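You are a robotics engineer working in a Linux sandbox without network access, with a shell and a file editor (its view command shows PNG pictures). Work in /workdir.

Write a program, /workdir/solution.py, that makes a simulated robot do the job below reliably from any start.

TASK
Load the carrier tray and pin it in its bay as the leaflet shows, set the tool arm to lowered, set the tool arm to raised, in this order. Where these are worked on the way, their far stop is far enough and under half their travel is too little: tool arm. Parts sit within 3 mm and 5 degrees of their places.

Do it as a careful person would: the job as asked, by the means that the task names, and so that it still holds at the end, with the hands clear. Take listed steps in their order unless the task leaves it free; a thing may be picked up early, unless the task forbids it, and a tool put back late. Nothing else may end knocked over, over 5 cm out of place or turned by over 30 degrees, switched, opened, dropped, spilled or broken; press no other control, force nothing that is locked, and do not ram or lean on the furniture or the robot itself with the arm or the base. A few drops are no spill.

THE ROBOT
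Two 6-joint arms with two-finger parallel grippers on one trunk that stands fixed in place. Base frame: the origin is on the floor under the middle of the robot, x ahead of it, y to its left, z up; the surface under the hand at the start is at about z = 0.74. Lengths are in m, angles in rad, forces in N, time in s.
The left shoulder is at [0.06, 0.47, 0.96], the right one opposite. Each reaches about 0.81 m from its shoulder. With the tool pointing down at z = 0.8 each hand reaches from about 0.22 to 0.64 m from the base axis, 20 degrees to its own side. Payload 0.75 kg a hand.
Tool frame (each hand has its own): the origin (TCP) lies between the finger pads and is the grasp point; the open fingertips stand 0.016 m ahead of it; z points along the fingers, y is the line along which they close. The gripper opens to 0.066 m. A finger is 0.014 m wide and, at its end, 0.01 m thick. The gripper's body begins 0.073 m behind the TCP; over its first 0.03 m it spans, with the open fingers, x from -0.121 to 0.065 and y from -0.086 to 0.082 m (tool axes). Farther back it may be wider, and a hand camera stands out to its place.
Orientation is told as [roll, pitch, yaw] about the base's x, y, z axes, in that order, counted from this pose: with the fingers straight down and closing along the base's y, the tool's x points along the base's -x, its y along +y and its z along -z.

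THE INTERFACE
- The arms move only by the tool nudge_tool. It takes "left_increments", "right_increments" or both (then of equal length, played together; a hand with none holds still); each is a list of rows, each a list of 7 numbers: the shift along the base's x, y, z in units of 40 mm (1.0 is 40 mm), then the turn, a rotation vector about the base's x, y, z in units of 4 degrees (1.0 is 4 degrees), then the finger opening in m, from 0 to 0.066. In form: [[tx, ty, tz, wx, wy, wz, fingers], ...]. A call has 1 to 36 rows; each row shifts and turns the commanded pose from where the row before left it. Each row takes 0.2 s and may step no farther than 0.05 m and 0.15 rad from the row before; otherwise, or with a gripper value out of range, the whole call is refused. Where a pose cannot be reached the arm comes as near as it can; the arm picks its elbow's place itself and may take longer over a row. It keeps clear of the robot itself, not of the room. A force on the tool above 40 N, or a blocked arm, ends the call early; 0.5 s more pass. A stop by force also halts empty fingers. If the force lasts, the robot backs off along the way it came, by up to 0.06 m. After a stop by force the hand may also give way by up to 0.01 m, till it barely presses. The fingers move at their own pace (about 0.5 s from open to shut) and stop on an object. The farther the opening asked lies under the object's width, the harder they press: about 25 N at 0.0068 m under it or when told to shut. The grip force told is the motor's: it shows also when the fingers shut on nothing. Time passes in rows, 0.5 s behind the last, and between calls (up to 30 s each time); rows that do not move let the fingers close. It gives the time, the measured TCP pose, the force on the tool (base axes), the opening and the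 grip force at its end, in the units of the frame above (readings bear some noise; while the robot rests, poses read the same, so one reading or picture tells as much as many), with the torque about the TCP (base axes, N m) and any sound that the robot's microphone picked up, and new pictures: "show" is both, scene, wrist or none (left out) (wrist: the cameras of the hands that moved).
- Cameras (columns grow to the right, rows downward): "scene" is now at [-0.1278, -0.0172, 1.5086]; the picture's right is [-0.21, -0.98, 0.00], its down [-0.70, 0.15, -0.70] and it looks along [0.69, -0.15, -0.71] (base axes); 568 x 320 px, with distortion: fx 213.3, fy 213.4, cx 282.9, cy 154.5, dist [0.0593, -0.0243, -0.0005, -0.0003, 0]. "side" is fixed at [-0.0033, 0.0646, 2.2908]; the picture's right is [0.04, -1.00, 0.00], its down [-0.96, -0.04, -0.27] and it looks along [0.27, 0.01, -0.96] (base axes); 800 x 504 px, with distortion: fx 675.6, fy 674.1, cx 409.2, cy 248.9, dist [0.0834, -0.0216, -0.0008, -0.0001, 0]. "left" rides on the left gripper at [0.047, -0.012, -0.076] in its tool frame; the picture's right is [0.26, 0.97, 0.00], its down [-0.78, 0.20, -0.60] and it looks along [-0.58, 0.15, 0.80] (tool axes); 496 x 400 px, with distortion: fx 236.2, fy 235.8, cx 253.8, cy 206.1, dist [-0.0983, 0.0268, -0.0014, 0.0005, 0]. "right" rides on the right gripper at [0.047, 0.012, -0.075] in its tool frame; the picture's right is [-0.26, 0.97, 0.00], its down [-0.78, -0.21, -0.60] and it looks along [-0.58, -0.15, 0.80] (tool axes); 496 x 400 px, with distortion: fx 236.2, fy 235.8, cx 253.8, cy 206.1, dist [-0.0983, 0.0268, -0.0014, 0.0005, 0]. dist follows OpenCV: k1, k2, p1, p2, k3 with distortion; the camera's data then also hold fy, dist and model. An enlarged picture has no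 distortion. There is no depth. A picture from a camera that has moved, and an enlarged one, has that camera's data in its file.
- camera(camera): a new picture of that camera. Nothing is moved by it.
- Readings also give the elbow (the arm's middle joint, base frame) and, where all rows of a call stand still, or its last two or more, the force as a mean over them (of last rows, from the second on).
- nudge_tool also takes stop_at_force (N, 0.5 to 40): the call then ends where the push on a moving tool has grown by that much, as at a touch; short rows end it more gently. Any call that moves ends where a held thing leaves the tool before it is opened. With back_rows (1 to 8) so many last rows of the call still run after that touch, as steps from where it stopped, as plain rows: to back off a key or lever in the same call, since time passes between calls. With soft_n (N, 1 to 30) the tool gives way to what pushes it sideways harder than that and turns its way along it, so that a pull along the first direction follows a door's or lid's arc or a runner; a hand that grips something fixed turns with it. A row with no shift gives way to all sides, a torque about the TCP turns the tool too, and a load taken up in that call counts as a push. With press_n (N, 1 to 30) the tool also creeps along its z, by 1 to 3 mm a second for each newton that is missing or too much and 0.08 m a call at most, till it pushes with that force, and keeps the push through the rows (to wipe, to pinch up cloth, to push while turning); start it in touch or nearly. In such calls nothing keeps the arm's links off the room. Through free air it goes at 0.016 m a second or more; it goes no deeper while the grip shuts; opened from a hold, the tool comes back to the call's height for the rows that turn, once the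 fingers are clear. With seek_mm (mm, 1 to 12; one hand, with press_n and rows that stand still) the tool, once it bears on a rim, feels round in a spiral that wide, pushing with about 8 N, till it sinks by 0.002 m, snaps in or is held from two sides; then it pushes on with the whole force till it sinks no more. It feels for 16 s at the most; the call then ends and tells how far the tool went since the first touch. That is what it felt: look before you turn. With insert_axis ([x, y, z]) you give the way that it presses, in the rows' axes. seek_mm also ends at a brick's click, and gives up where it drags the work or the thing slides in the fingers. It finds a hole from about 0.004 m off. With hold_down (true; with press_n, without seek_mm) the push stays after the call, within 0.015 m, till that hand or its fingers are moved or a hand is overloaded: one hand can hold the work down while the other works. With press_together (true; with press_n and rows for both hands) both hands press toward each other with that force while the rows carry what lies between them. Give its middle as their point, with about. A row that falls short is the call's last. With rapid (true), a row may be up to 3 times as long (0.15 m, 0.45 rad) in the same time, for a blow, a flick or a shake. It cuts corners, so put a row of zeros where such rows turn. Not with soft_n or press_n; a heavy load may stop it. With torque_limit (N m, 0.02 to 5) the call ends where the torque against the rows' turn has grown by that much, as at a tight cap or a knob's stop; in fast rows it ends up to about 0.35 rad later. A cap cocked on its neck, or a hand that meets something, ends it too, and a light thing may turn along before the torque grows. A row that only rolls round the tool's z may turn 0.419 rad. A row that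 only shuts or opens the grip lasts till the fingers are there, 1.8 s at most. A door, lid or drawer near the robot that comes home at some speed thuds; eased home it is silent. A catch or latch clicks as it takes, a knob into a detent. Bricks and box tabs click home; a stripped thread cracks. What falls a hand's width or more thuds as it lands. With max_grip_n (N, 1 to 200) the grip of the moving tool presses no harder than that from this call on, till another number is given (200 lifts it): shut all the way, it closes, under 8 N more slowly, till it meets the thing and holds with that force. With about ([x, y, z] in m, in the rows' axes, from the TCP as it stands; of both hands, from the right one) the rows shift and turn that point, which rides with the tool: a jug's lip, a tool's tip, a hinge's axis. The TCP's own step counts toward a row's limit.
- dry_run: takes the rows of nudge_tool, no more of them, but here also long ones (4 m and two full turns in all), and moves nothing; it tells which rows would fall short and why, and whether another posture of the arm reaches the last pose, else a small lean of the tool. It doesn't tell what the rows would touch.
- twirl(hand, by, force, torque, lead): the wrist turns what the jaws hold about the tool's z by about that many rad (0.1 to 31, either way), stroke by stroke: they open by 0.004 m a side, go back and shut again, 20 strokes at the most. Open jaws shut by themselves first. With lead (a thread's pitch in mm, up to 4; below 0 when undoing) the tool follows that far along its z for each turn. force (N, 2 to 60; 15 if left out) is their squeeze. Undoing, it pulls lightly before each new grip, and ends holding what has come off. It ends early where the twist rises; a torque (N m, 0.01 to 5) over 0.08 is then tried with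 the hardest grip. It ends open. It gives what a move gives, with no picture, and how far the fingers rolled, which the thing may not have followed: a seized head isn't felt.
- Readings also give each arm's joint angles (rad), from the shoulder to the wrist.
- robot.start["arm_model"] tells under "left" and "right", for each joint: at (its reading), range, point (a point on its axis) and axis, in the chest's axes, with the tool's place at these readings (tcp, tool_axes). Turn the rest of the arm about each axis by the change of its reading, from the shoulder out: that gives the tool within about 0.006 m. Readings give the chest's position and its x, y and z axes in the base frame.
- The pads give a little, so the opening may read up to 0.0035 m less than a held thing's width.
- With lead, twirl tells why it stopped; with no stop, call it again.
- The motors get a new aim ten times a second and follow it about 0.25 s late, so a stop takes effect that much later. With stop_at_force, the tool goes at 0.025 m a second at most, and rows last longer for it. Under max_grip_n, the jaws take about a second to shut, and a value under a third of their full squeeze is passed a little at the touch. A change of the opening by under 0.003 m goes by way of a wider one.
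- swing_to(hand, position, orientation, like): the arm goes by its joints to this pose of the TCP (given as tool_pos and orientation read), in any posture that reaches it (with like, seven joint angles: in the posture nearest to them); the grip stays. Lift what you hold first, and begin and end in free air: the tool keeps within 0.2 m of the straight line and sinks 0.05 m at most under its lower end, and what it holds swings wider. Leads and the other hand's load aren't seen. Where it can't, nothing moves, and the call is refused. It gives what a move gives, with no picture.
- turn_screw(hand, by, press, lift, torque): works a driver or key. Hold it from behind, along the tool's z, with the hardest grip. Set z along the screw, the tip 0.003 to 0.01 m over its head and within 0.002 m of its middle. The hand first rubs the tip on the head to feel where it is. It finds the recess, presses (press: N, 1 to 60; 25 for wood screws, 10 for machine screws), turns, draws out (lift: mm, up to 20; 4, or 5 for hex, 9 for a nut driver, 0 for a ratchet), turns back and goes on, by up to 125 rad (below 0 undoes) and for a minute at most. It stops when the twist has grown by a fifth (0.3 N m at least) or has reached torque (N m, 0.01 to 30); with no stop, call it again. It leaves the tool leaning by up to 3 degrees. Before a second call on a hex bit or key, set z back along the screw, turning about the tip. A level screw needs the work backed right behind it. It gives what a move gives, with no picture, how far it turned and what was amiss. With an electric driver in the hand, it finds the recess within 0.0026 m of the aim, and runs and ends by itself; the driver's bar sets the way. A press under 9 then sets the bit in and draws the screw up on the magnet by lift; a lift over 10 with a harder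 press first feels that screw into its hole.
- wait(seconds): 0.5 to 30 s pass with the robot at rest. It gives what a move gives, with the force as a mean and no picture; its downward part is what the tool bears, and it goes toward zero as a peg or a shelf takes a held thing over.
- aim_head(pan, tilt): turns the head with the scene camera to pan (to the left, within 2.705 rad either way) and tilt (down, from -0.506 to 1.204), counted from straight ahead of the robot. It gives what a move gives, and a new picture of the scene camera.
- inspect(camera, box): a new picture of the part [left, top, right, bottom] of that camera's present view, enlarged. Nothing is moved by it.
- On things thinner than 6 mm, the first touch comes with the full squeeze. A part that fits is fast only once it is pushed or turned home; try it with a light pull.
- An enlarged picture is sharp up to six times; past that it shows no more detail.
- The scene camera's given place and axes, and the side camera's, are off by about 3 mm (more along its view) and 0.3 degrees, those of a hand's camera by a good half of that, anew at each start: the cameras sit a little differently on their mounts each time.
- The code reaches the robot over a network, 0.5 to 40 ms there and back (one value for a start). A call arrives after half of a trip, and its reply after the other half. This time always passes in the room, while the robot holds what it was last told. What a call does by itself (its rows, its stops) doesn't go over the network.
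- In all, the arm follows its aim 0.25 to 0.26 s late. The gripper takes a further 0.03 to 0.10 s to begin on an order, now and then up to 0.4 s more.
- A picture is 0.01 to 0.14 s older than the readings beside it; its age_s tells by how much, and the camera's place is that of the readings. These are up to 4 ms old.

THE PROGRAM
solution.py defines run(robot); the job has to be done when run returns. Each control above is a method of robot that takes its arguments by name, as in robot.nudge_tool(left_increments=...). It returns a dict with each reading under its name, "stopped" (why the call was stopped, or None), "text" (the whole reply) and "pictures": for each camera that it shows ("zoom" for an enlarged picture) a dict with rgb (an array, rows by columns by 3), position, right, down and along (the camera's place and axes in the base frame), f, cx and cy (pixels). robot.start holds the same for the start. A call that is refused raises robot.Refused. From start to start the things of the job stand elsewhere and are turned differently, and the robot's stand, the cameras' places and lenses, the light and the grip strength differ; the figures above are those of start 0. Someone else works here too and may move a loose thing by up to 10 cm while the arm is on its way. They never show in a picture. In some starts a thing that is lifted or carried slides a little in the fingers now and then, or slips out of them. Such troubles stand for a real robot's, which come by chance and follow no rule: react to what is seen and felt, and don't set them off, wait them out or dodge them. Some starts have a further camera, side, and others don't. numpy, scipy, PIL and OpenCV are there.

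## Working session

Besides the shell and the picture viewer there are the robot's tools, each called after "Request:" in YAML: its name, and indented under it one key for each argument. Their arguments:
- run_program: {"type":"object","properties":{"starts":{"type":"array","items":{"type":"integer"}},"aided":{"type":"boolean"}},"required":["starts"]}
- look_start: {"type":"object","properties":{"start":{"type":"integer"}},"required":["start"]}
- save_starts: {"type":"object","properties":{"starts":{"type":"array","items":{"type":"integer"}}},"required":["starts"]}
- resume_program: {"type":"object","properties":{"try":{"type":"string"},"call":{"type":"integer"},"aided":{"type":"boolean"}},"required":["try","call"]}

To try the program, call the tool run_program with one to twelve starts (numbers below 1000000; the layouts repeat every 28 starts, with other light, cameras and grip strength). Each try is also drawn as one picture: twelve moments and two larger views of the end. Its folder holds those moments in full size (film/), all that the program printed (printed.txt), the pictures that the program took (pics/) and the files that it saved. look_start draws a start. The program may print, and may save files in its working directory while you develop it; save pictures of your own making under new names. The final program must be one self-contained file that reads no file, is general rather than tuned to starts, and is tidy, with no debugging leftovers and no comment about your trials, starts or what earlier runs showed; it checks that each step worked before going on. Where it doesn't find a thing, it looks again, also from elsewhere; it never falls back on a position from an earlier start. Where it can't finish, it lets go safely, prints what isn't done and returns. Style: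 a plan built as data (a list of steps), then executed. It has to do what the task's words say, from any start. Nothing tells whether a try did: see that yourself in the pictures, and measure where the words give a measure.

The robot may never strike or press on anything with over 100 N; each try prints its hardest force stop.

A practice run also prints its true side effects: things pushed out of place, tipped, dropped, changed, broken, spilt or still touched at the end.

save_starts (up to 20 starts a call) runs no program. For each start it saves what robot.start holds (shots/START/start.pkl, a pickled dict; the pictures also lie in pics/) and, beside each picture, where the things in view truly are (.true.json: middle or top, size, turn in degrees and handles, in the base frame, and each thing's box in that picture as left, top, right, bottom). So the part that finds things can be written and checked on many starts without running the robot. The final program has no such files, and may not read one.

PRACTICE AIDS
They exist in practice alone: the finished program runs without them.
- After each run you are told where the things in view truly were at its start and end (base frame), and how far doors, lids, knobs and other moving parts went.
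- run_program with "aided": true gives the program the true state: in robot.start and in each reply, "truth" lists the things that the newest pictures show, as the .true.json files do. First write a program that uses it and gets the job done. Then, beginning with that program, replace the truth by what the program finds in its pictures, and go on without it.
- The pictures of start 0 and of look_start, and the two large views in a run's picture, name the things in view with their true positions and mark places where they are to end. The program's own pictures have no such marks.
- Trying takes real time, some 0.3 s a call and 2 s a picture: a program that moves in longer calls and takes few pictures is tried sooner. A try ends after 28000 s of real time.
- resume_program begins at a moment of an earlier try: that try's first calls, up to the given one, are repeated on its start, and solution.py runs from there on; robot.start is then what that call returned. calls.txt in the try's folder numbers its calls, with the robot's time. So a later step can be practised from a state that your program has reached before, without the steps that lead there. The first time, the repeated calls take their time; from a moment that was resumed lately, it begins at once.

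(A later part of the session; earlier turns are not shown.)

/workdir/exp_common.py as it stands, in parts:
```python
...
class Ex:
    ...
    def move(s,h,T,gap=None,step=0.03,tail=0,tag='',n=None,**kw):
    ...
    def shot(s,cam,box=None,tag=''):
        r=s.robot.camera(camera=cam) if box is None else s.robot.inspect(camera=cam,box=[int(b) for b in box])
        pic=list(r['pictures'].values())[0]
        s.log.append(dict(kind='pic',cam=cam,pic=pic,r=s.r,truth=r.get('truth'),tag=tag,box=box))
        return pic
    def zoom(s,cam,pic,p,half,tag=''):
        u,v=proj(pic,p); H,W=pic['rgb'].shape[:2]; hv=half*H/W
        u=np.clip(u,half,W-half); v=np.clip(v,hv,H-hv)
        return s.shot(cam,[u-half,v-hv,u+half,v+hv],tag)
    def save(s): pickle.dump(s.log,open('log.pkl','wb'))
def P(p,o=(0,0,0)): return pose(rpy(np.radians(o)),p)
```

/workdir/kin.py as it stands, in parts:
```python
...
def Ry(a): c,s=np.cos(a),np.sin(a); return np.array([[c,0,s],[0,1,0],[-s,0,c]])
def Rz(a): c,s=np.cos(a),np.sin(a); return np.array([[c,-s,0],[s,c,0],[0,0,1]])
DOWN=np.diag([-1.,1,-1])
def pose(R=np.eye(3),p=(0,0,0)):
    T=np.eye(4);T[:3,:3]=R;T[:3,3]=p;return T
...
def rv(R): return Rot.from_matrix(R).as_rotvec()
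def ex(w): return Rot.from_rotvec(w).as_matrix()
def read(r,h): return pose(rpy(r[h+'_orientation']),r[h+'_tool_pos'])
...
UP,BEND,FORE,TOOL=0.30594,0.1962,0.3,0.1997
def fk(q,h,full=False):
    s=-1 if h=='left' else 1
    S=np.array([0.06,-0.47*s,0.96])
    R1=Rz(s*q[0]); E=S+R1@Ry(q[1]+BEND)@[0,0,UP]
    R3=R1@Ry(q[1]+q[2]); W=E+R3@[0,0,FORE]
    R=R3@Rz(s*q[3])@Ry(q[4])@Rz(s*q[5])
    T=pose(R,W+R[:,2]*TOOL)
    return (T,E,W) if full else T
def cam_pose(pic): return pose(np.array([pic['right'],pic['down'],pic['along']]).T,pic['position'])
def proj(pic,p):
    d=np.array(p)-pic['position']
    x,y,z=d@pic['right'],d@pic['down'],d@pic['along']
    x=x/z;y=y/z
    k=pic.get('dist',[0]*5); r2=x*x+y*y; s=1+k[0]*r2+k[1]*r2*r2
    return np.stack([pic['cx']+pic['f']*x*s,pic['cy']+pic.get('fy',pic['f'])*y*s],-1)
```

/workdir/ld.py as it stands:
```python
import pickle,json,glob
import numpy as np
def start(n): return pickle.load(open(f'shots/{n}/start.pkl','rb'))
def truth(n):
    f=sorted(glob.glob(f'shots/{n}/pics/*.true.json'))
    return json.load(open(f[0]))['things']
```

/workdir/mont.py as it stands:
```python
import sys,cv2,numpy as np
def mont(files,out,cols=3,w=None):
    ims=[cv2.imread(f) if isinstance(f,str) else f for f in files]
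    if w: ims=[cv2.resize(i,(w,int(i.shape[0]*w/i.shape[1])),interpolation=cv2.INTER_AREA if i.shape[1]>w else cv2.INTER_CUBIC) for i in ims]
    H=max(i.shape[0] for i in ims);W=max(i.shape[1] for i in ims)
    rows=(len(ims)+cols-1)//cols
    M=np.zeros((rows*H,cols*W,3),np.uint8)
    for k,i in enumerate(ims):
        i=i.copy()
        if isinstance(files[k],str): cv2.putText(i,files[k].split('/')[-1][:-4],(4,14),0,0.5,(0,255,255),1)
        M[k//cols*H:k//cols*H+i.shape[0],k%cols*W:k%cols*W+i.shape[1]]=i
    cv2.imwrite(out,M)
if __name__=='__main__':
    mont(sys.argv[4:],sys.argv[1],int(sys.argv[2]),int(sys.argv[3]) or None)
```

View /workdir/pics/m.png

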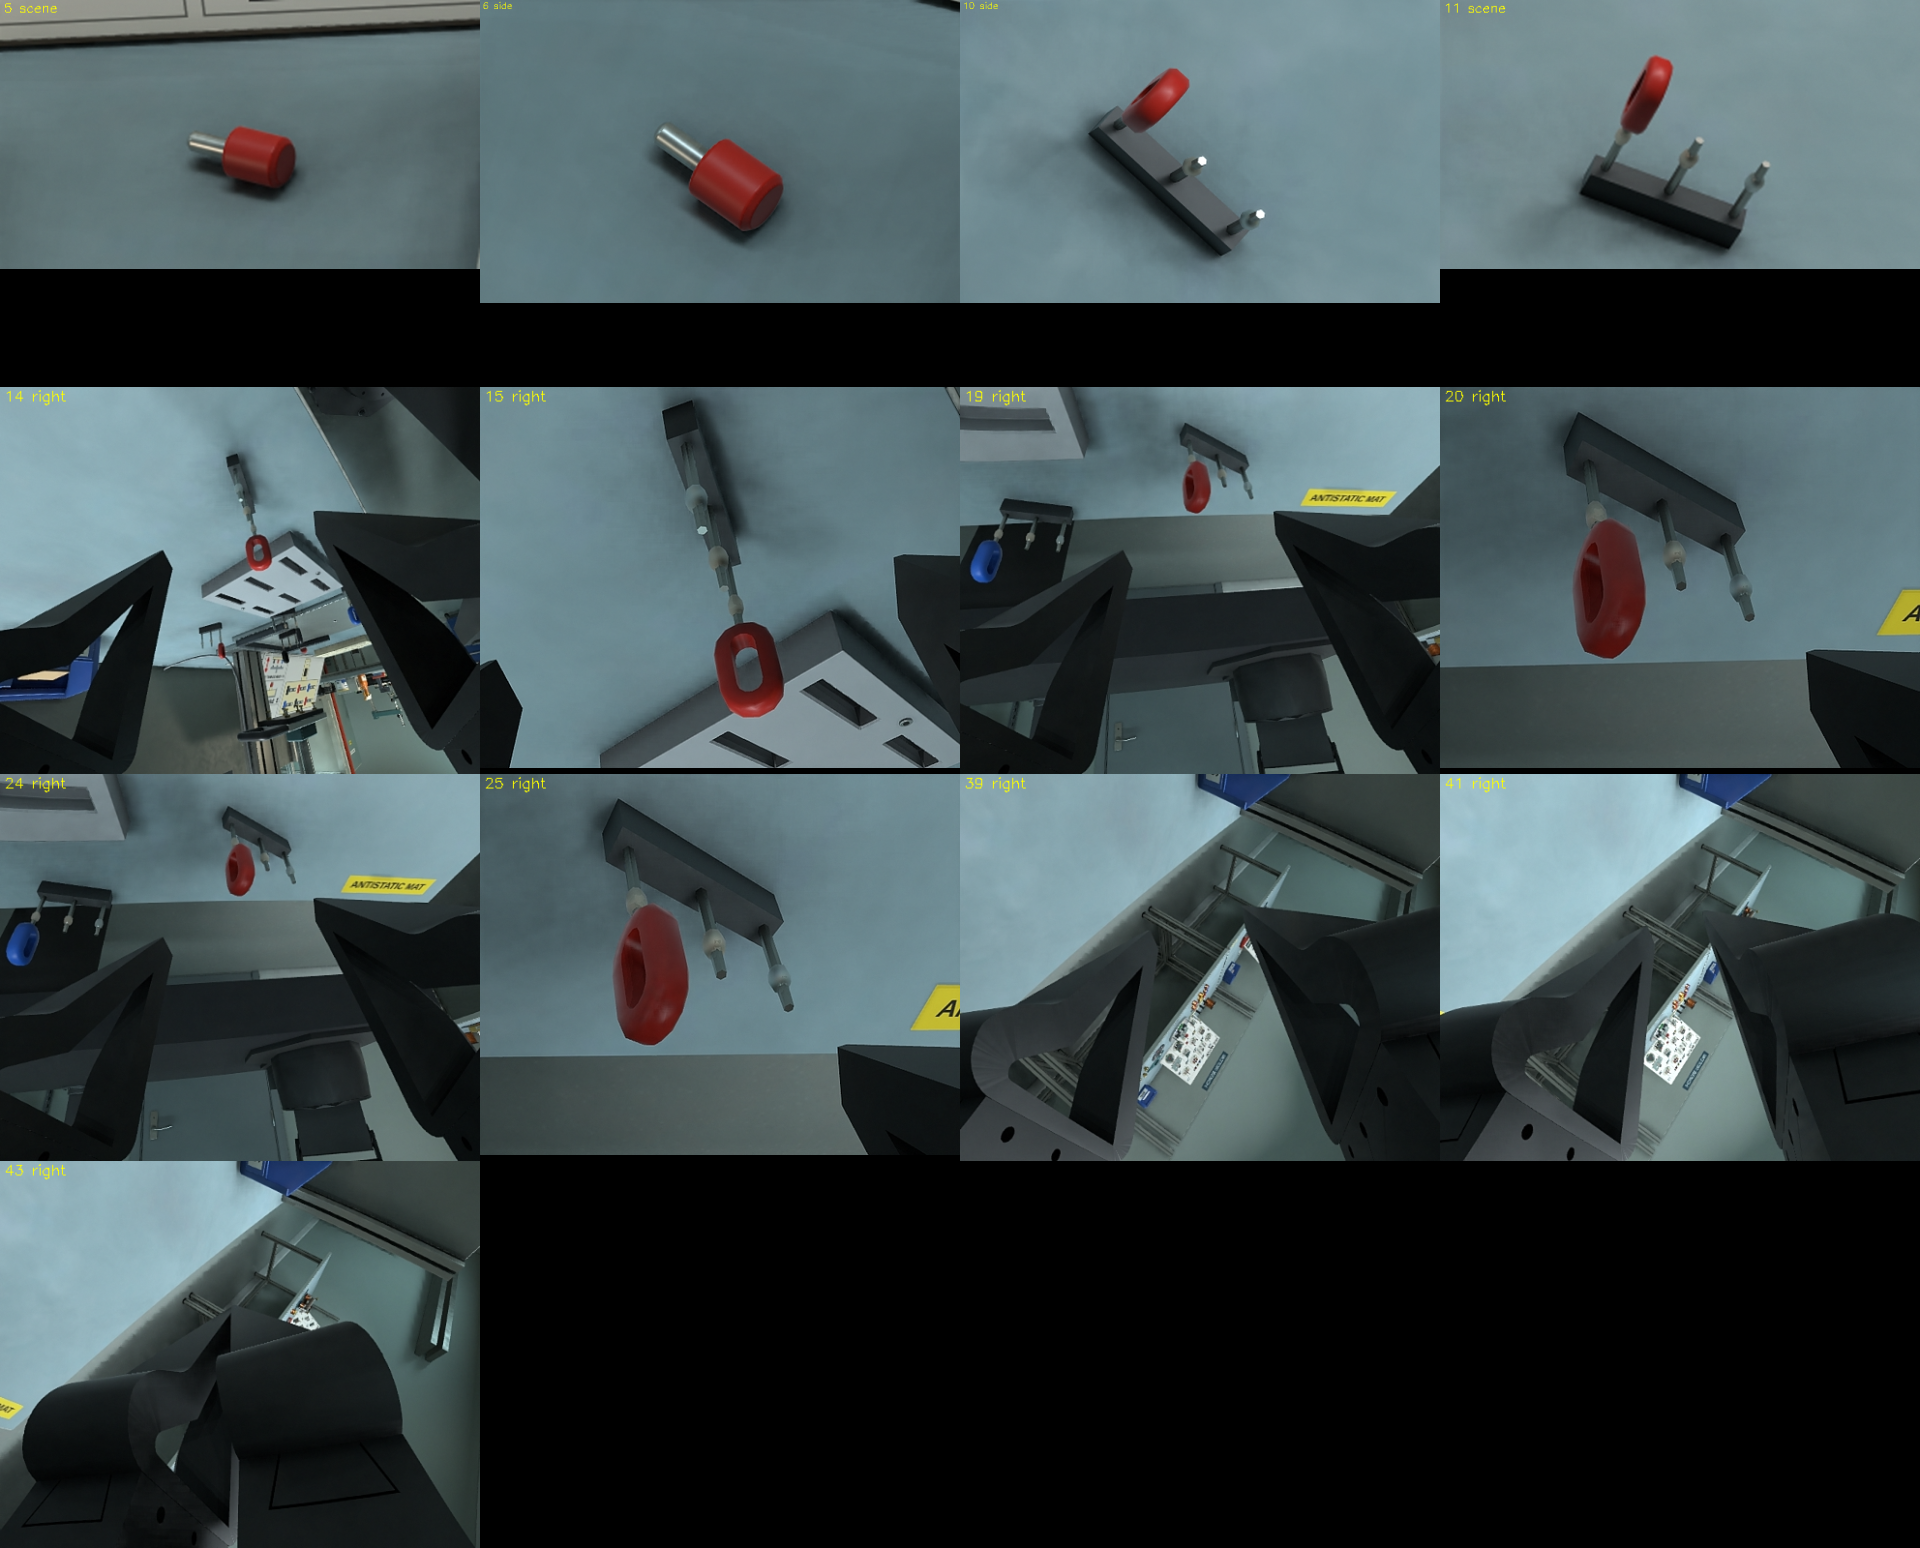

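```bash
cd /workdir; cat > rect.py <<'E'
from kin import *
import cv2
def rect(pic,T,xr,yr,res=0.00025,grid=0.01,lab=2):
    xs=np.arange(xr[0],xr[1],res); ys=np.arange(yr[1],yr[0],-res)
    X,Y=np.meshgrid(xs,ys); Pn=np.stack([X,Y,0*X],-1)@T[:3,:3].T+T[:3,3]
    uv=proj(pic,Pn).astype(np.float32)
    im=cv2.remap(pic['rgb'][...,::-1].copy(),uv[...,0],uv[...,1],cv2.INTER_CUBIC)
    o=im.copy()
    for k in range(int(np.ceil(xr[0]/grid)),int(xr[1]/grid)+1):
        u=int(round((k*grid-xr[0])/res)); cv2.line(o,(u,0),(u,len(ys)),(0,0,255) if k==0 else (255,0,255),1)
        if k%lab==0: cv2.putText(im,str(round(k*grid*1000)),(u+1,10),0,.35,(0,255,255),1);cv2.putText(o,str(round(k*grid*1000)),(u+1,10),0,.35,(0,255,255),1)
    for k in range(int(np.ceil(yr[0]/grid)),int(yr[1]/grid)+1):
        v=int(round((yr[1]-k*grid)/res)); cv2.line(o,(0,v),(len(xs),v),(0,0,255) if k==0 else (255,0,255),1)
        if k%lab==0: cv2.putText(im,str(round(k*grid*1000)),(1,v-1),0,.35,(0,255,255),1);cv2.putText(o,str(round(k*grid*1000)),(1,v-1),0,.35,(0,255,255),1)
    return cv2.addWeighted(im,.75,o,.25,0)
def load(d): return pickle.load(open(f'runs/{d}/log.pkl','rb'))
E
python3 - <<'E'
from rect import *
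from mont import mont
L=load('007_start1')
for k,l in enumerate(L):
    if l['kind']=='pic': print(k,l['cam'],l['tag'],end='; ')
g=lambda c,t:[l['pic'] for l in L if l['kind']=='pic' and l['cam']==c and l['tag']==t]
a=rect(g('side','tray')[0],pose(Rz(np.radians(-166)),[0.462,0.179,0.758]),(-.115,.115),(-.115,.115),0.00025)
L=load('007_start9')
b=rect(g('side','plate')[0],pose(Rz(np.radians(-90)),[0.555,0.029,0.75]),(-.23,.23),(-.31,.15),0.0005)
mont([a,b],'pics/m.png',2)
E
```

```text
2 side ; 3 scene tray; 4 side tray; 5 scene pin; 6 side pin; 7 side mach; 8 side plate; 9 scene plate; 10 side coil; 11 scene coil; 14 right coil; 15 right coil; 19 right coil; 20 right coil; 24 right coil; 25 right coil; 29 scene ; 30 scene grip; 31 side ; 32 side grip; 34 scene ; 35 scene grip; 36 side ; 37 side grip; 39 right fingers; 41 right fingers; 43 right fingers; 
```

View /workdir/pics/m.png

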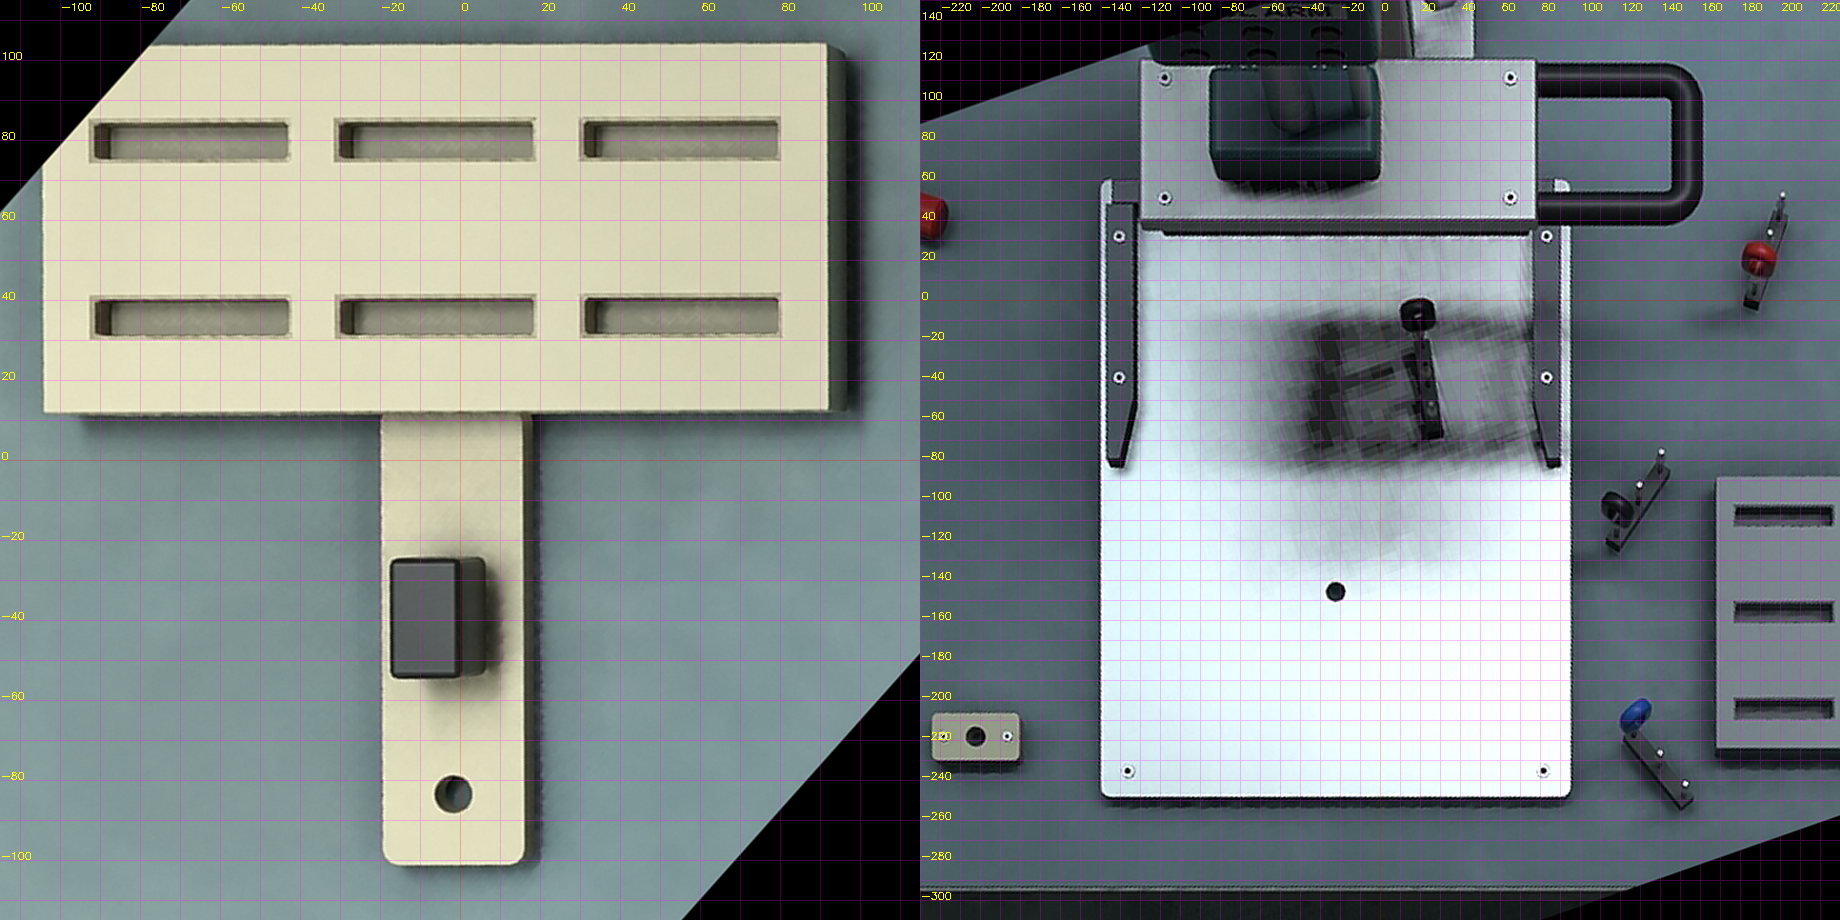

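```bash
cd /workdir; cat > ov.py <<'E'
from rect import *
import itertools
def wire(im,pic,T,lo,hi,col=(0,255,255),s=1):
    c=np.array(list(itertools.product(*zip(lo,hi))))
    uv=proj(pic,c@T[:3,:3].T+T[:3,3])*s+(s-1)/2
    for i in range(8):
        for b in(1,2,4):
            if not i&b: cv2.line(im,tuple(np.int32(uv[i]*16)),tuple(np.int32(uv[i|b]*16)),col,1,cv2.LINE_AA,4)
def img(pic,s=1,gamma=1):
    im=pic['rgb'][...,::-1].copy()
    if gamma!=1: im=(255*(im/255.)**gamma).astype(np.uint8)
    return cv2.resize(im,None,fx=s,fy=s,interpolation=cv2.INTER_CUBIC) if s!=1 else im
E
python3 - <<'E'
from ov import *
from mont import mont
from ld import *
# bay frame: x ahead, y left, z=0 on the table
B=[((-250,-118,0),(60,118,10)),((-82,99,10),(58,113,22)),((-82,-113,10),(58,-99,22)),((47,-99,10),(58,99,22)),
((-36,-90,190),(36,90,204)),((-36,-177,190),(36,-90,206)),((-25,-36,204),(25,36,228)),((-40,-46,300),(120,46,365)),((-18,-18,365),(18,18,480)),((105,-30,0),(150,30,400)),((70,-55,0),(170,55,8)),((100,-45,360),(170,45,430)),((-30,-80,168),(30,80,190))]
ims=[]
def do(pic,c,s=1,crop=None):
    im=img(pic,s,.7); T=pose(np.eye(3),[c[0],c[1]+.021,.74])
    for lo,hi in B: wire(im,pic,T,np.array(lo)/1e3,np.array(hi)/1e3,s=s)
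    if crop:
        u,v=np.int32(proj(pic,[c[0]+.03,c[1],.97])*s); im=np.pad(im,((600,600),(600,600),(0,0)))[v+600-300:v+600+300,u+600-320:u+600+320]
    ims.append(im)
for n in (3,8,10,11):
    c=[t for t in truth(n) if t['name']=='tool arm'][0]['centre']
    do(start(n)['pictures']['side'],c,2,True)
L=load('006_start9'); do([l['pic'] for l in L if l.get('tag')=='machine'][0],[.555,.029],2,True)
L=load('007_start9'); do([l['pic'] for l in L if l.get('tag')=='mach'][0],[.555,.029],1,True)
mont(ims,'pics/m.png',3)
E
```

```text
(no output)
```

View /workdir/pics/m.png

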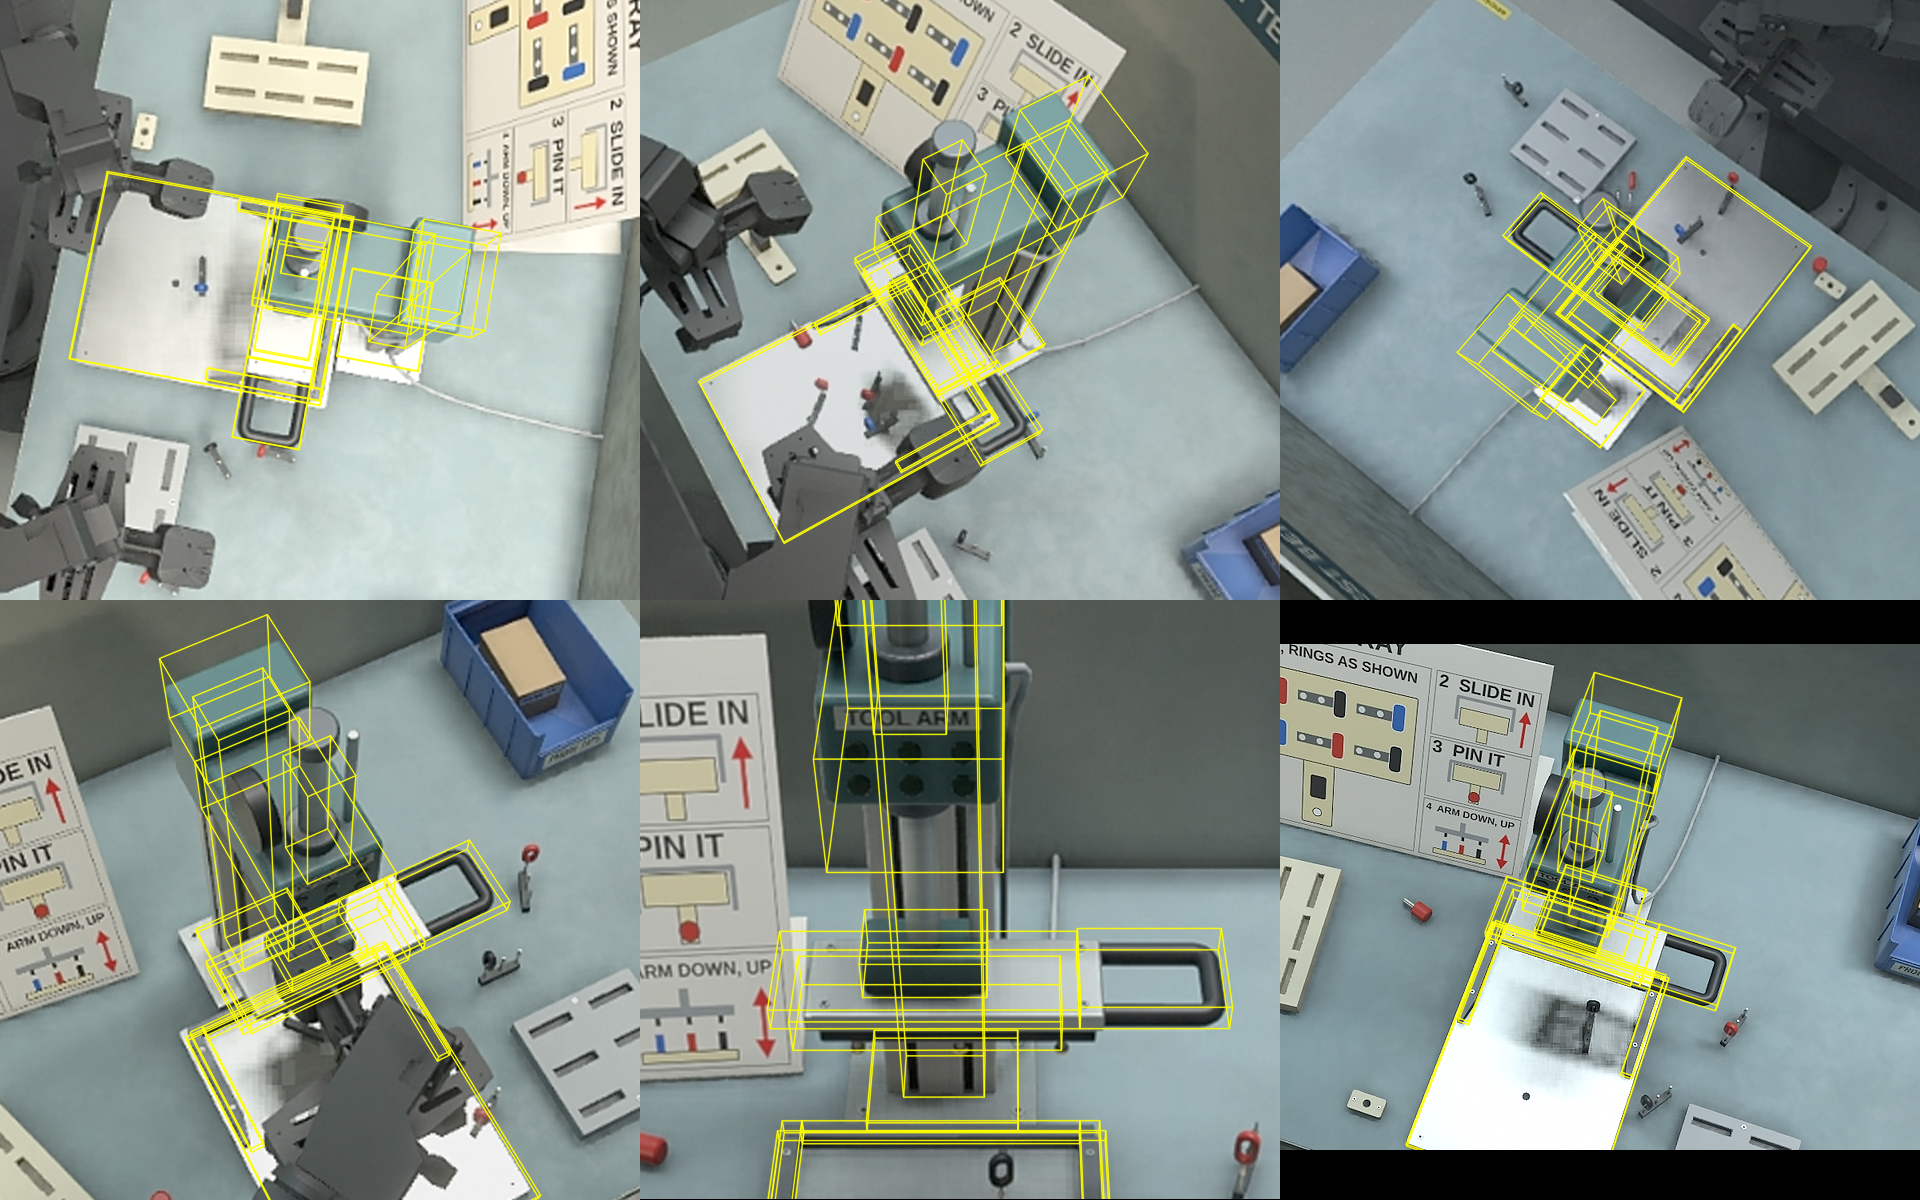

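```bash
cd /workdir; python3 - <<'E'
from ov import *
from mont import mont
ims=[]
for d in('007_start9','007_start1'):
  L=load(d)
  for k,l in enumerate(L):
    if l.get('tag')=='grip':
        T=read(l['r'],'right'); pic=dict(l['pic']); pic['rgb']=(255*(pic['rgb']/255.)**.55).astype(np.uint8)
        v=T[:3,3]-T[:3,2]*.1-pic['position']; v=T[:3,:3].T@v/np.linalg.norm(v); print(d,k,l['cam'],v)
        if abs(v[0])>abs(v[1]): A=pose(np.array([[0,1,0],[0,0,1],[1,0,0]]).T)
        else: A=pose(np.array([[1,0,0],[0,0,1],[0,-1,0]]).T)
        if max(abs(v[:2]))>.85 and len(ims)<6: 
            im=rect(pic,T@A,(-.15,.15),(-.26,.04),0.0005); cv2.putText(im,f"{d} {k} {'y' if abs(v[0])>abs(v[1]) else 'x'}-z",(40,30),0,.5,(0,255,0)); ims.append(im)
mont(ims,'pics/m.png',3)
E
```

```text
007_start9 30 scene [0.25003255 0.33698673 0.90770241]
007_start9 32 side [-0.11036192 -0.04256873  0.99297943]
007_start9 35 scene [ 0.10421384 -0.2811236   0.95399633]
007_start9 37 side [ 0.37875238 -0.60983565  0.69616601]
007_start1 30 scene [0.48533547 0.45205877 0.74839318]
007_start1 32 side [0.02784784 0.47274178 0.88076087]
007_start1 35 scene [0.32393394 0.42378875 0.84585453]
007_start1 37 side [-0.12007456  0.27285985  0.95453109]Traceback (most recent call last):
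  File "<stdin>", line 14, in <module>
  File "/workdir/mont.py", line 5, in mont
    H=max(i.shape[0] for i in ims);W=max(i.shape[1] for i in ims)
ValueError: max() iterable argument is empty
```

View /workdir/pics/m.png

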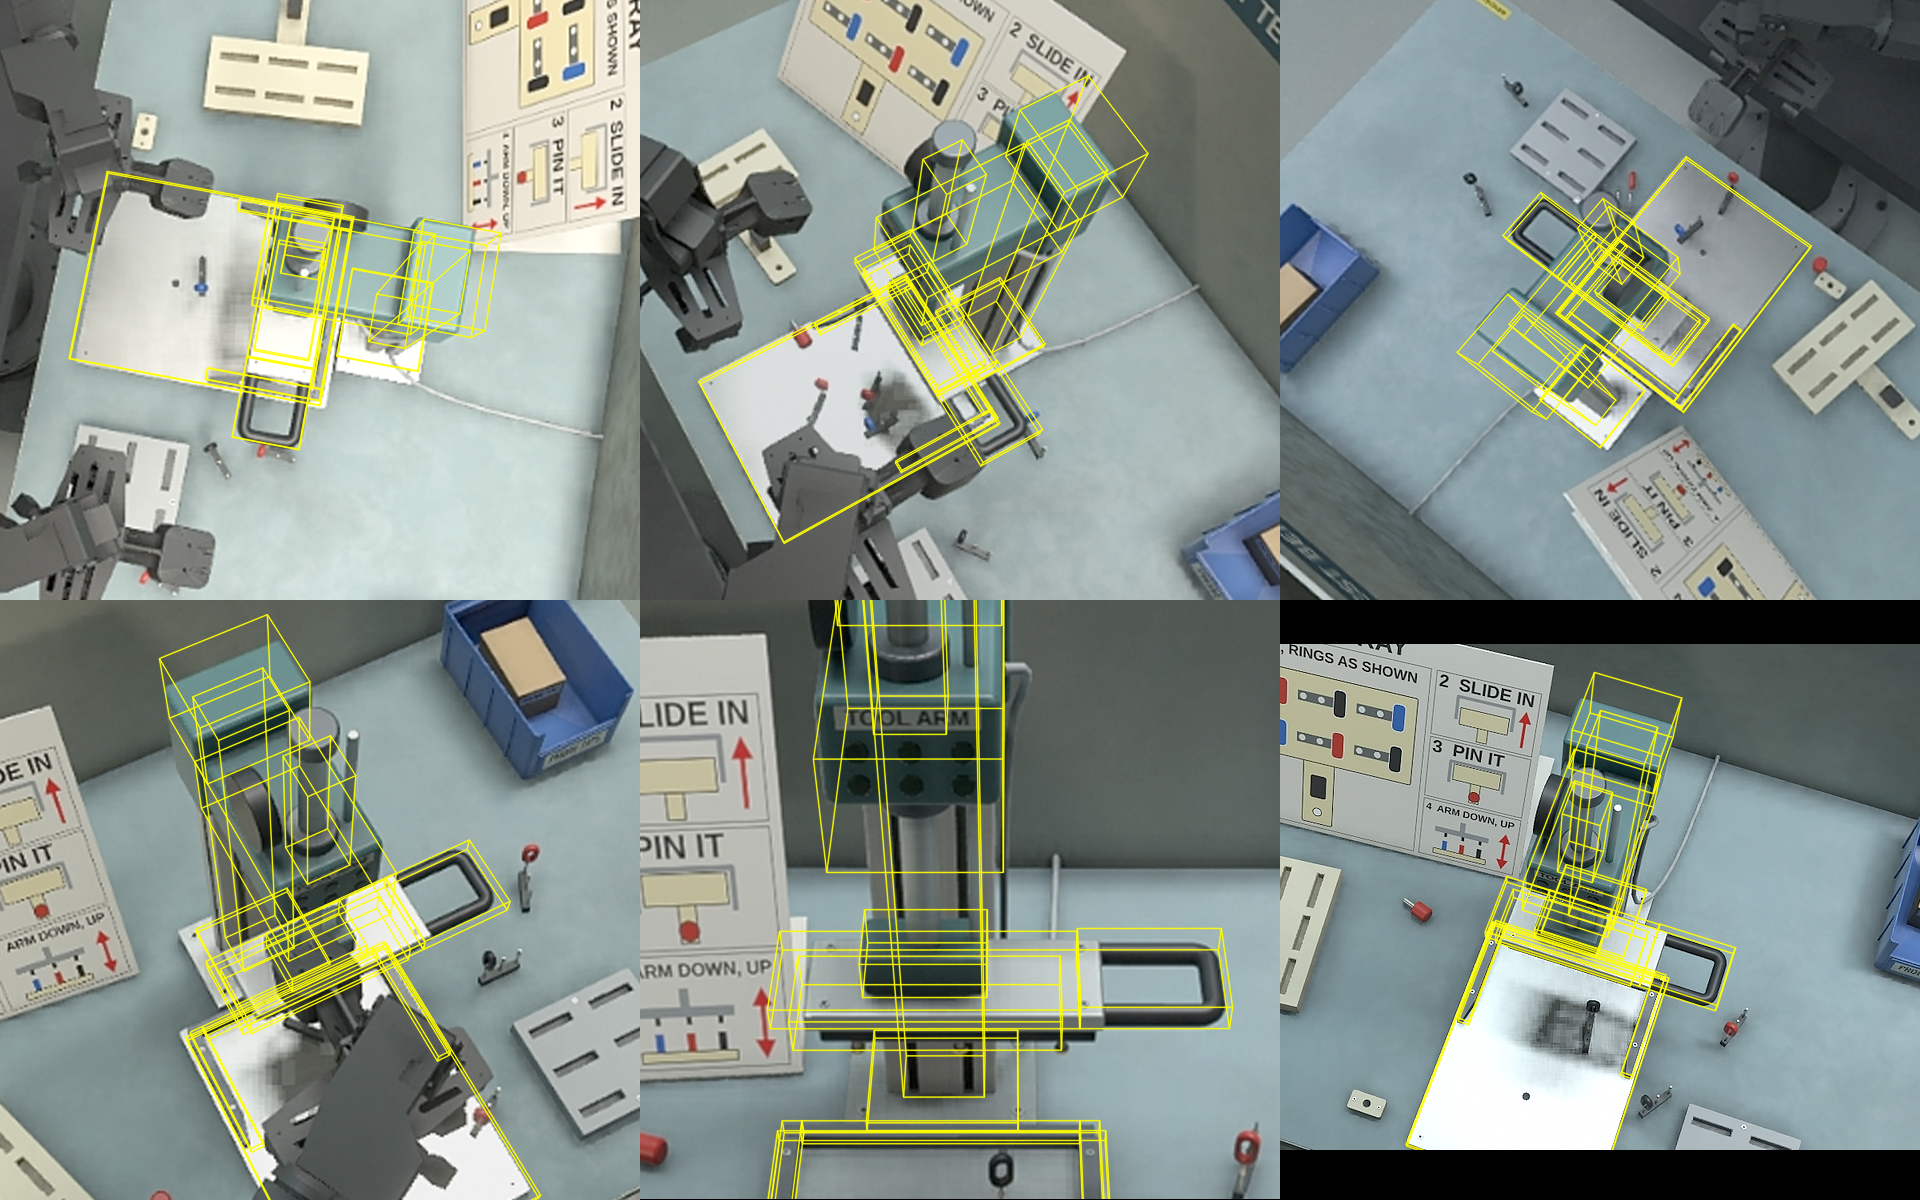

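```bash
cd /workdir; cat >> kin.py <<'E'
def ik(T,h,flip=False):
    s=-1 if h=='left' else 1
    W=T[:3,3]-T[:3,2]*TOOL-[0.06,-0.47*s,0.96]
    a=np.arctan2(W[1],W[0]); r=np.hypot(W[0],W[1]); D=np.hypot(r,W[2])
    c=(UP*UP+D*D-FORE*FORE)/(2*UP*D)
    if c>=0.995: return None
    u=np.arctan2(r,W[2])-np.arccos(c); f=np.arctan2(r-UP*np.sin(u),W[2]-UP*np.cos(u))
    M=(Rz(a)@Ry(f)).T@T[:3,:3]; g=-1 if flip else 1
    return np.array([s*a,u-BEND,f-u+BEND,s*np.arctan2(g*M[1,2],g*M[0,2]),g*np.arccos(M[2,2]),s*np.arctan2(g*M[2,1],-g*M[2,0])])
def to_rpy(R): return Rot.from_matrix(R@DOWN).as_euler('xyz')
E
cat >> exp_common.py <<'E'
def swing(e,h,T,tag='',q=None):
    q=ik(T,h) if q is None else q
    e.r=e.robot.swing_to(hand=h,position=[float(x) for x in T[:3,3]],orientation=[float(x) for x in to_rpy(T[:3,:3])],like=[float(x) for x in np.insert(q,2,0)])
    e.cmd[h]=T; e.log.append(dict(kind='move',h=h,cmd=T,r=e.r,tag='swing'))
def jmove(e,h,q0,q1,tag='',step=0.12,**kw):
    n=int(np.abs(q1-q0).max()/step)+1; rows=[];T0=e.cmd[h]
    while True:
        Ts=[T0]+[fk(q0+(q1-q0)*k/n,h) for k in range(1,n+1)]
        rows=[[float(x) for x in list((b[:3,3]-a[:3,3])/.04)+list(np.degrees(rv(b[:3,:3]@a[:3,:3].T))/4)]+[e.gap[h]] for a,b in zip(Ts,Ts[1:])]
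        A=np.array(rows)
        if np.linalg.norm(A[:,:3],axis=1).max()<1.2 and np.linalg.norm(A[:,3:6],axis=1).max()<2.1: break
        n+=1
    while rows:
        e.r=e.robot.nudge_tool(**{h+'_increments':rows[:36]},**kw); rows=rows[36:]
    e.cmd[h]=Ts[-1]; e.log.append(dict(kind='move',h=h,cmd=Ts[-1],qc=q1,dq=q1-q0,r=e.r,tag=tag))
E
cat > e4.py <<'E'
import time
def run(robot):
    e=Ex(robot); rng=np.random.default_rng(1)
    swing(e,'right',P([0.22,-0.62,1.12])); print(e.r['text'])
    swing(e,'left',P([0.22,0.62,1.12]))
    r=robot.aim_head(pan=0.0,tilt=0.9); sc=r['pictures']['scene']
    T=r['truth']; tray=[t for t in T if t['name']=='carrier tray'][0]; bay=np.array([t for t in T if t['name']=='tool arm'][0]['centre'])
    c=np.array(tray['centre'])+Rz(np.radians(tray['yaw']))@[0,0.057,0]
    e.zoom('scene',sc,tray['centre'],47,'tray')
    q=ik(e.cmd['left'],'left'); n=0
    C=np.array([-0.58,0.15,0.80])
    while n<22:
        R=ex(rng.normal(size=3)*[.35,.35,0])@Rz(rng.uniform(-np.pi,np.pi))@DOWN
        d=rng.uniform(.17,.3); v=R@(C+[.35,0,.1]); v/=np.linalg.norm(v)
        p=c-v*d-R@[0.047,-0.012,-0.076]
        X=pose(R,p); q1=ik(X,'left')
        if q1 is None or np.abs(q1[[3,5]]).max()>2.7 or not .3<q1[4]<2.1 or q1[2]>2.9 or v[2]>-.6: continue
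        ok=True
        for k in np.linspace(0,1,12):
            X=fk(q+(q1-q)*k,'left'); pts=np.array([[0,0,.02],[-.13,0,-.09],[0,.09,-.08],[0,-.09,-.08],[.07,0,-.08],[0,0,-.2]])@X[:3,:3].T+X[:3,3]
            if pts[:,2].min()<.83 or pts[:,0].max()>.64 or pts[:,1].min()<bay[1]+.15: ok=False
        if not ok: continue
        jmove(e,'left',q,q1,'view'); q=q1; n+=1
        e.shot('left',tag='view')
        if n%4==0:
            q1=q+rng.choice([-1,1],6)*np.array([.02,.06,.04,.05,.04,.05]); jmove(e,'left',q,q1,'small'); q=q1
            e.shot('left',tag='view')
    jmove(e,'left',q,ik(P([0.22,0.62,1.12]),'left'))
    p=np.array([0.3,-0.2,1.08]); v=p-sc['position']; v/=np.linalg.norm(v)
    z=np.cross(v,[0,0,1.]); z/=np.linalg.norm(z); z=-z*np.sign(z[1])*-1
    for x in (v,np.cross(v,z)):
        R=np.array([x,np.cross(z,x),z]).T; X=pose(R,p+z*.1)
        swing(e,'right',X)
        sc=e.shot('scene'); e.zoom('scene',sc,p,85,'grip')
        e.move('right',X,gap=0.02,tail=3); e.zoom('scene',sc,p+z*.04,50,'grip'); e.move('right',X,gap=0.066,tail=3)
    e.save()
E
cat kin.py exp_common.py e4.py | sed 's/^        print(tag,h.*//' > solution.py
```

```text
(no output)
```

Request:
run_program:
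  starts: [6,13,15,16]
  aided: true

```text
start 6: the program ran to its end; ended at 121 s after 73 calls; force stops 0; side effects: none; picture: runs/008_start6/film.png
truly, at the start (base frame, m): carrier tray middle [0.446, 0.445, 0.758], turned -162.0 degrees; sample coil middle [0.39, -0.098, 0.773], turned 11.0 degrees; sample coil middle [0.387, 0.091, 0.783], turned -127.0 degrees; sample coil middle [0.413, 0.022, 0.783], turned 4.0 degrees; sample coil middle [0.544, 0.081, 0.783], turned 164.0 degrees; sample coil middle [0.675, -0.159, 0.773], turned 153.0 degrees; sample coil middle [0.29, -0.185, 0.773], turned -102.0 degrees; index pin middle [0.484, 0.225, 0.76], turned -12.0 degrees; tool arm middle [0.555, 0.029, 0.981], slid to 0.0 (shut 0.0, open 0.08); fourth feeler middle [0.533, 0.091, 0.913], slid to -0.0 (shut 0.0, open 0.007); sixth feeler middle [0.533, -0.031, 0.913], slid to -0.0 (shut 0.0, open 0.007); fifth feeler middle [0.533, 0.03, 0.913], slid to -0.0 (shut 0.0, open 0.007)
truly, at the end (base frame, m): carrier tray middle [0.446, 0.445, 0.758], turned -162.0 degrees; sample coil middle [0.39, -0.098, 0.773], turned 11.0 degrees; sample coil middle [0.387, 0.091, 0.783], turned -127.0 degrees; sample coil middle [0.413, 0.022, 0.783], turned 4.0 degrees; sample coil middle [0.544, 0.081, 0.783], turned 164.0 degrees; sample coil middle [0.675, -0.159, 0.773], turned 153.0 degrees; sample coil middle [0.29, -0.185, 0.773], turned -102.0 degrees; index pin middle [0.484, 0.225, 0.76], turned -12.0 degrees; tool arm middle [0.555, 0.029, 0.981], slid to 0.0 (shut 0.0, open 0.08); sixth feeler middle [0.533, -0.031, 0.913], slid to -0.0 (shut 0.0, open 0.007); fifth feeler middle [0.533, 0.03, 0.913], slid to -0.0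 (shut 0.0, open 0.007); fourth feeler middle [0.533, 0.091, 0.913], slid to -0.0 (shut 0.0, open 0.007)
truly, parts that move: tool arm slides from 0 (shut) to 80 (open) mm: 0 at the start, 0 to 0 on the way, 0 at the end; fourth feeler slides from 0 (shut) to 7 (open) mm: -0 at the start, -0 to -0 on the way, -0 at the end; sixth feeler slides from 0 (shut) to 7 (open) mm: -0 at the start, -0 to -0 on the way, -0 at the end; fifth feeler slides from 0 (shut) to 7 (open) mm: -0 at the start, -0 to -0 on the way, -0 at the end; first feeler slides from 0 (shut) to 7 (open) mm: -0 at the start, -0 to -0 on the way, -0 at the end
time_s: 2.6
left_tool_pos: [0.3287, 0.1309, 1.0421]
left_orientation: [0.011, 0.01, -0.002]
left_wrist_force: [-2.9, 2.7, -2.5]
left_wrist_torque: [-0.13, -0.15, -0.02]
left_finger_gap: 0.0663
left_grip_force: 0.0
left_joint angles: [0.901, 0.264, 0.0, 1.281, 0.002, 1.613, 0.897]
left_elbow: [0.1451, 0.3632, 1.2361]
right_tool_pos: [0.2238, -0.6233, 1.1159]
right_orientation: [0.006, 0.009, -0.002]
right_wrist_force: [6.7, -4.0, 5.0]
right_wrist_torque: [-0.23, -0.17, -0.01]
right_finger_gap: 0.0663
right_grip_force: 0.0
right_joint angles: [-0.75, -0.421, 0.0, 1.799, -0.002, 1.775, -0.749]
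right_elbow: [0.0112, -0.4227, 1.2586]
chest position: [-0.0001, 0.0002, 0.96]
chest axes: [[1.0, 0.0, 0.0], [0.0, 1.0, 0.0], [0.0, 0.0, 1.0]]
head pan, tilt: [0.063, 0.658]

start 13: the simulator could not run this start; take another

start 15: the simulator could not run this start; take another

start 16: the program ran to its end; ended at 115 s after 71 calls; force stops 0; side effects: none; picture: runs/008_start16/film.png
truly, at the start (base frame, m): carrier tray middle [0.429, 0.396, 0.758], turned 137.0 degrees; sample coil middle [0.485, 0.018, 0.783], turned 81.0 degrees; sample coil middle [0.539, -0.001, 0.783], turned 112.0 degrees; sample coil middle [0.475, -0.401, 0.773], turned -109.0 degrees; sample coil middle [0.307, -0.139, 0.773], turned 132.0 degrees; sample coil middle [0.385, -0.33, 0.773], turned 12.0 degrees; sample coil middle [0.543, -0.183, 0.773], turned -67.0 degrees; index pin middle [0.305, 0.194, 0.76], turned 39.0 degrees; tool arm middle [0.555, 0.029, 0.981], slid to 0.0 (shut 0.0, open 0.08); fourth feeler middle [0.533, 0.092, 0.913], slid to -0.0 (shut 0.0, open 0.007); fifth feeler middle [0.533, 0.031, 0.913], slid to -0.0 (shut 0.0, open 0.007)
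truly, at the end (base frame, m): carrier tray middle [0.429, 0.396, 0.758], turned 137.0 degrees; sample coil middle [0.485, 0.018, 0.783], turned 81.0 degrees; sample coil middle [0.539, -0.001, 0.783], turned 112.0 degrees; sample coil middle [0.475, -0.401, 0.773], turned -109.0 degrees; sample coil middle [0.307, -0.139, 0.773], turned 132.0 degrees; sample coil middle [0.385, -0.33, 0.773], turned 12.0 degrees; sample coil middle [0.543, -0.183, 0.773], turned -67.0 degrees; index pin middle [0.305, 0.194, 0.76], turned 39.0 degrees; tool arm middle [0.555, 0.029, 0.981], slid to 0.0 (shut 0.0, open 0.08); sixth feeler middle [0.533, -0.03, 0.913], slid to -0.0 (shut 0.0, open 0.007); fifth feeler middle [0.533, 0.031, 0.913], slid to -0.0 (shut 0.0, open 0.007); fourth feeler middle [0.533, 0.092, 0.913], slid to -0.0 (shut 0.0, open 0.007)
truly, parts that move: tool arm slides from 0 (shut) to 80 (open) mm: 0 at the start, 0 to 0 on the way, 0 at the end; fourth feeler slides from 0 (shut) to 7 (open) mm: -0 at the start, -0 to -0 on the way, -0 at the end; fifth feeler slides from 0 (shut) to 7 (open) mm: -0 at the start, -0 to -0 on the way, -0 at the end; first feeler slides from 0 (shut) to 7 (open) mm: -0 at the start, -0 to -0 on the way, -0 at the end; second feeler slides from 0 (shut) to 7 (open) mm: -0 at the start, -0 to -0 on the way, -0 at the end; sixth feeler slides from 0 (shut) to 7 (open) mm: -0 at the start, -0 to -0 on the way, -0 at the end
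time_s: 2.4
left_tool_pos: [0.3379, 0.1055, 1.0424]
left_orientation: [0.01, 0.01, 0.0]
left_wrist_force: [-5.1, 4.6, -4.7]
left_wrist_torque: [-0.16, -0.11, 0.01]
left_finger_gap: 0.0659
left_grip_force: 0.1
left_joint angles: [0.92, 0.363, 0.0, 1.133, 0.002, 1.662, 0.918]
left_elbow: [0.1591, 0.3404, 1.2154]
right_tool_pos: [0.2237, -0.6221, 1.1159]
right_orientation: [0.011, 0.012, 0.002]
right_wrist_force: [5.2, -4.2, 3.9]
right_wrist_torque: [-0.1, -0.19, -0.02]
right_finger_gap: 0.0659
right_grip_force: 0.0
right_joint angles: [-0.749, -0.419, 0.0, 1.798, -0.002, 1.78, -0.75]
right_elbow: [0.0076, -0.4248, 1.2594]
chest position: [0.0, 0.0, 0.9598]
chest axes: [[1.0, 0.0, 0.0], [0.0, 1.0, 0.0], [0.0, 0.0, 1.0]]
head pan, tilt: [0.166, 0.813]
```

```bash
cd /workdir; rm pics/m.png; python3 - <<'E'
from ov import *
from mont import mont
ims=[]
for d in('008_start6',):
  L=load(d)
  for k,l in enumerate(L):
    if l.get('tag')=='grip':
        T=read(l['r'],'right'); pic=dict(l['pic']); pic['rgb']=(255*(pic['rgb']/255.)**.55).astype(np.uint8)
        v=T[:3,3]-T[:3,2]*.1-pic['position']; v=T[:3,:3].T@v/np.linalg.norm(v); print(d,k,l['cam'],v)
        if abs(v[0])>abs(v[1]): A=pose(np.array([[0,0,1],[0,1,0],[-1,0,0]]).T)
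        else: A=pose(np.array([[0,0,1],[1,0,0],[0,1,0]]).T)
        im=rect(pic,T@A,(-.28,.04),(-.13,.11),0.0004) if len(ims)%2==0 else rect(pic,T@A,(-.13,.03),(-.06,.06),0.0002); cv2.putText(im,f"{d} {k} z-{'y' if abs(v[0])>abs(v[1]) else 'x'}",(40,30),0,.5,(0,255,0)); ims.append(im)
mont(ims,'pics/m.png',2)
E
```

```text
008_start6 60 scene [ 0.99996367  0.0082513  -0.00213698]
008_start6 62 scene [0.99999385 0.002347   0.00260763]
008_start6 66 scene [-0.00171967  0.99996918  0.00766022]
008_start6 68 scene [-6.30428275e-04  9.99993018e-01  3.68319922e-03]
```

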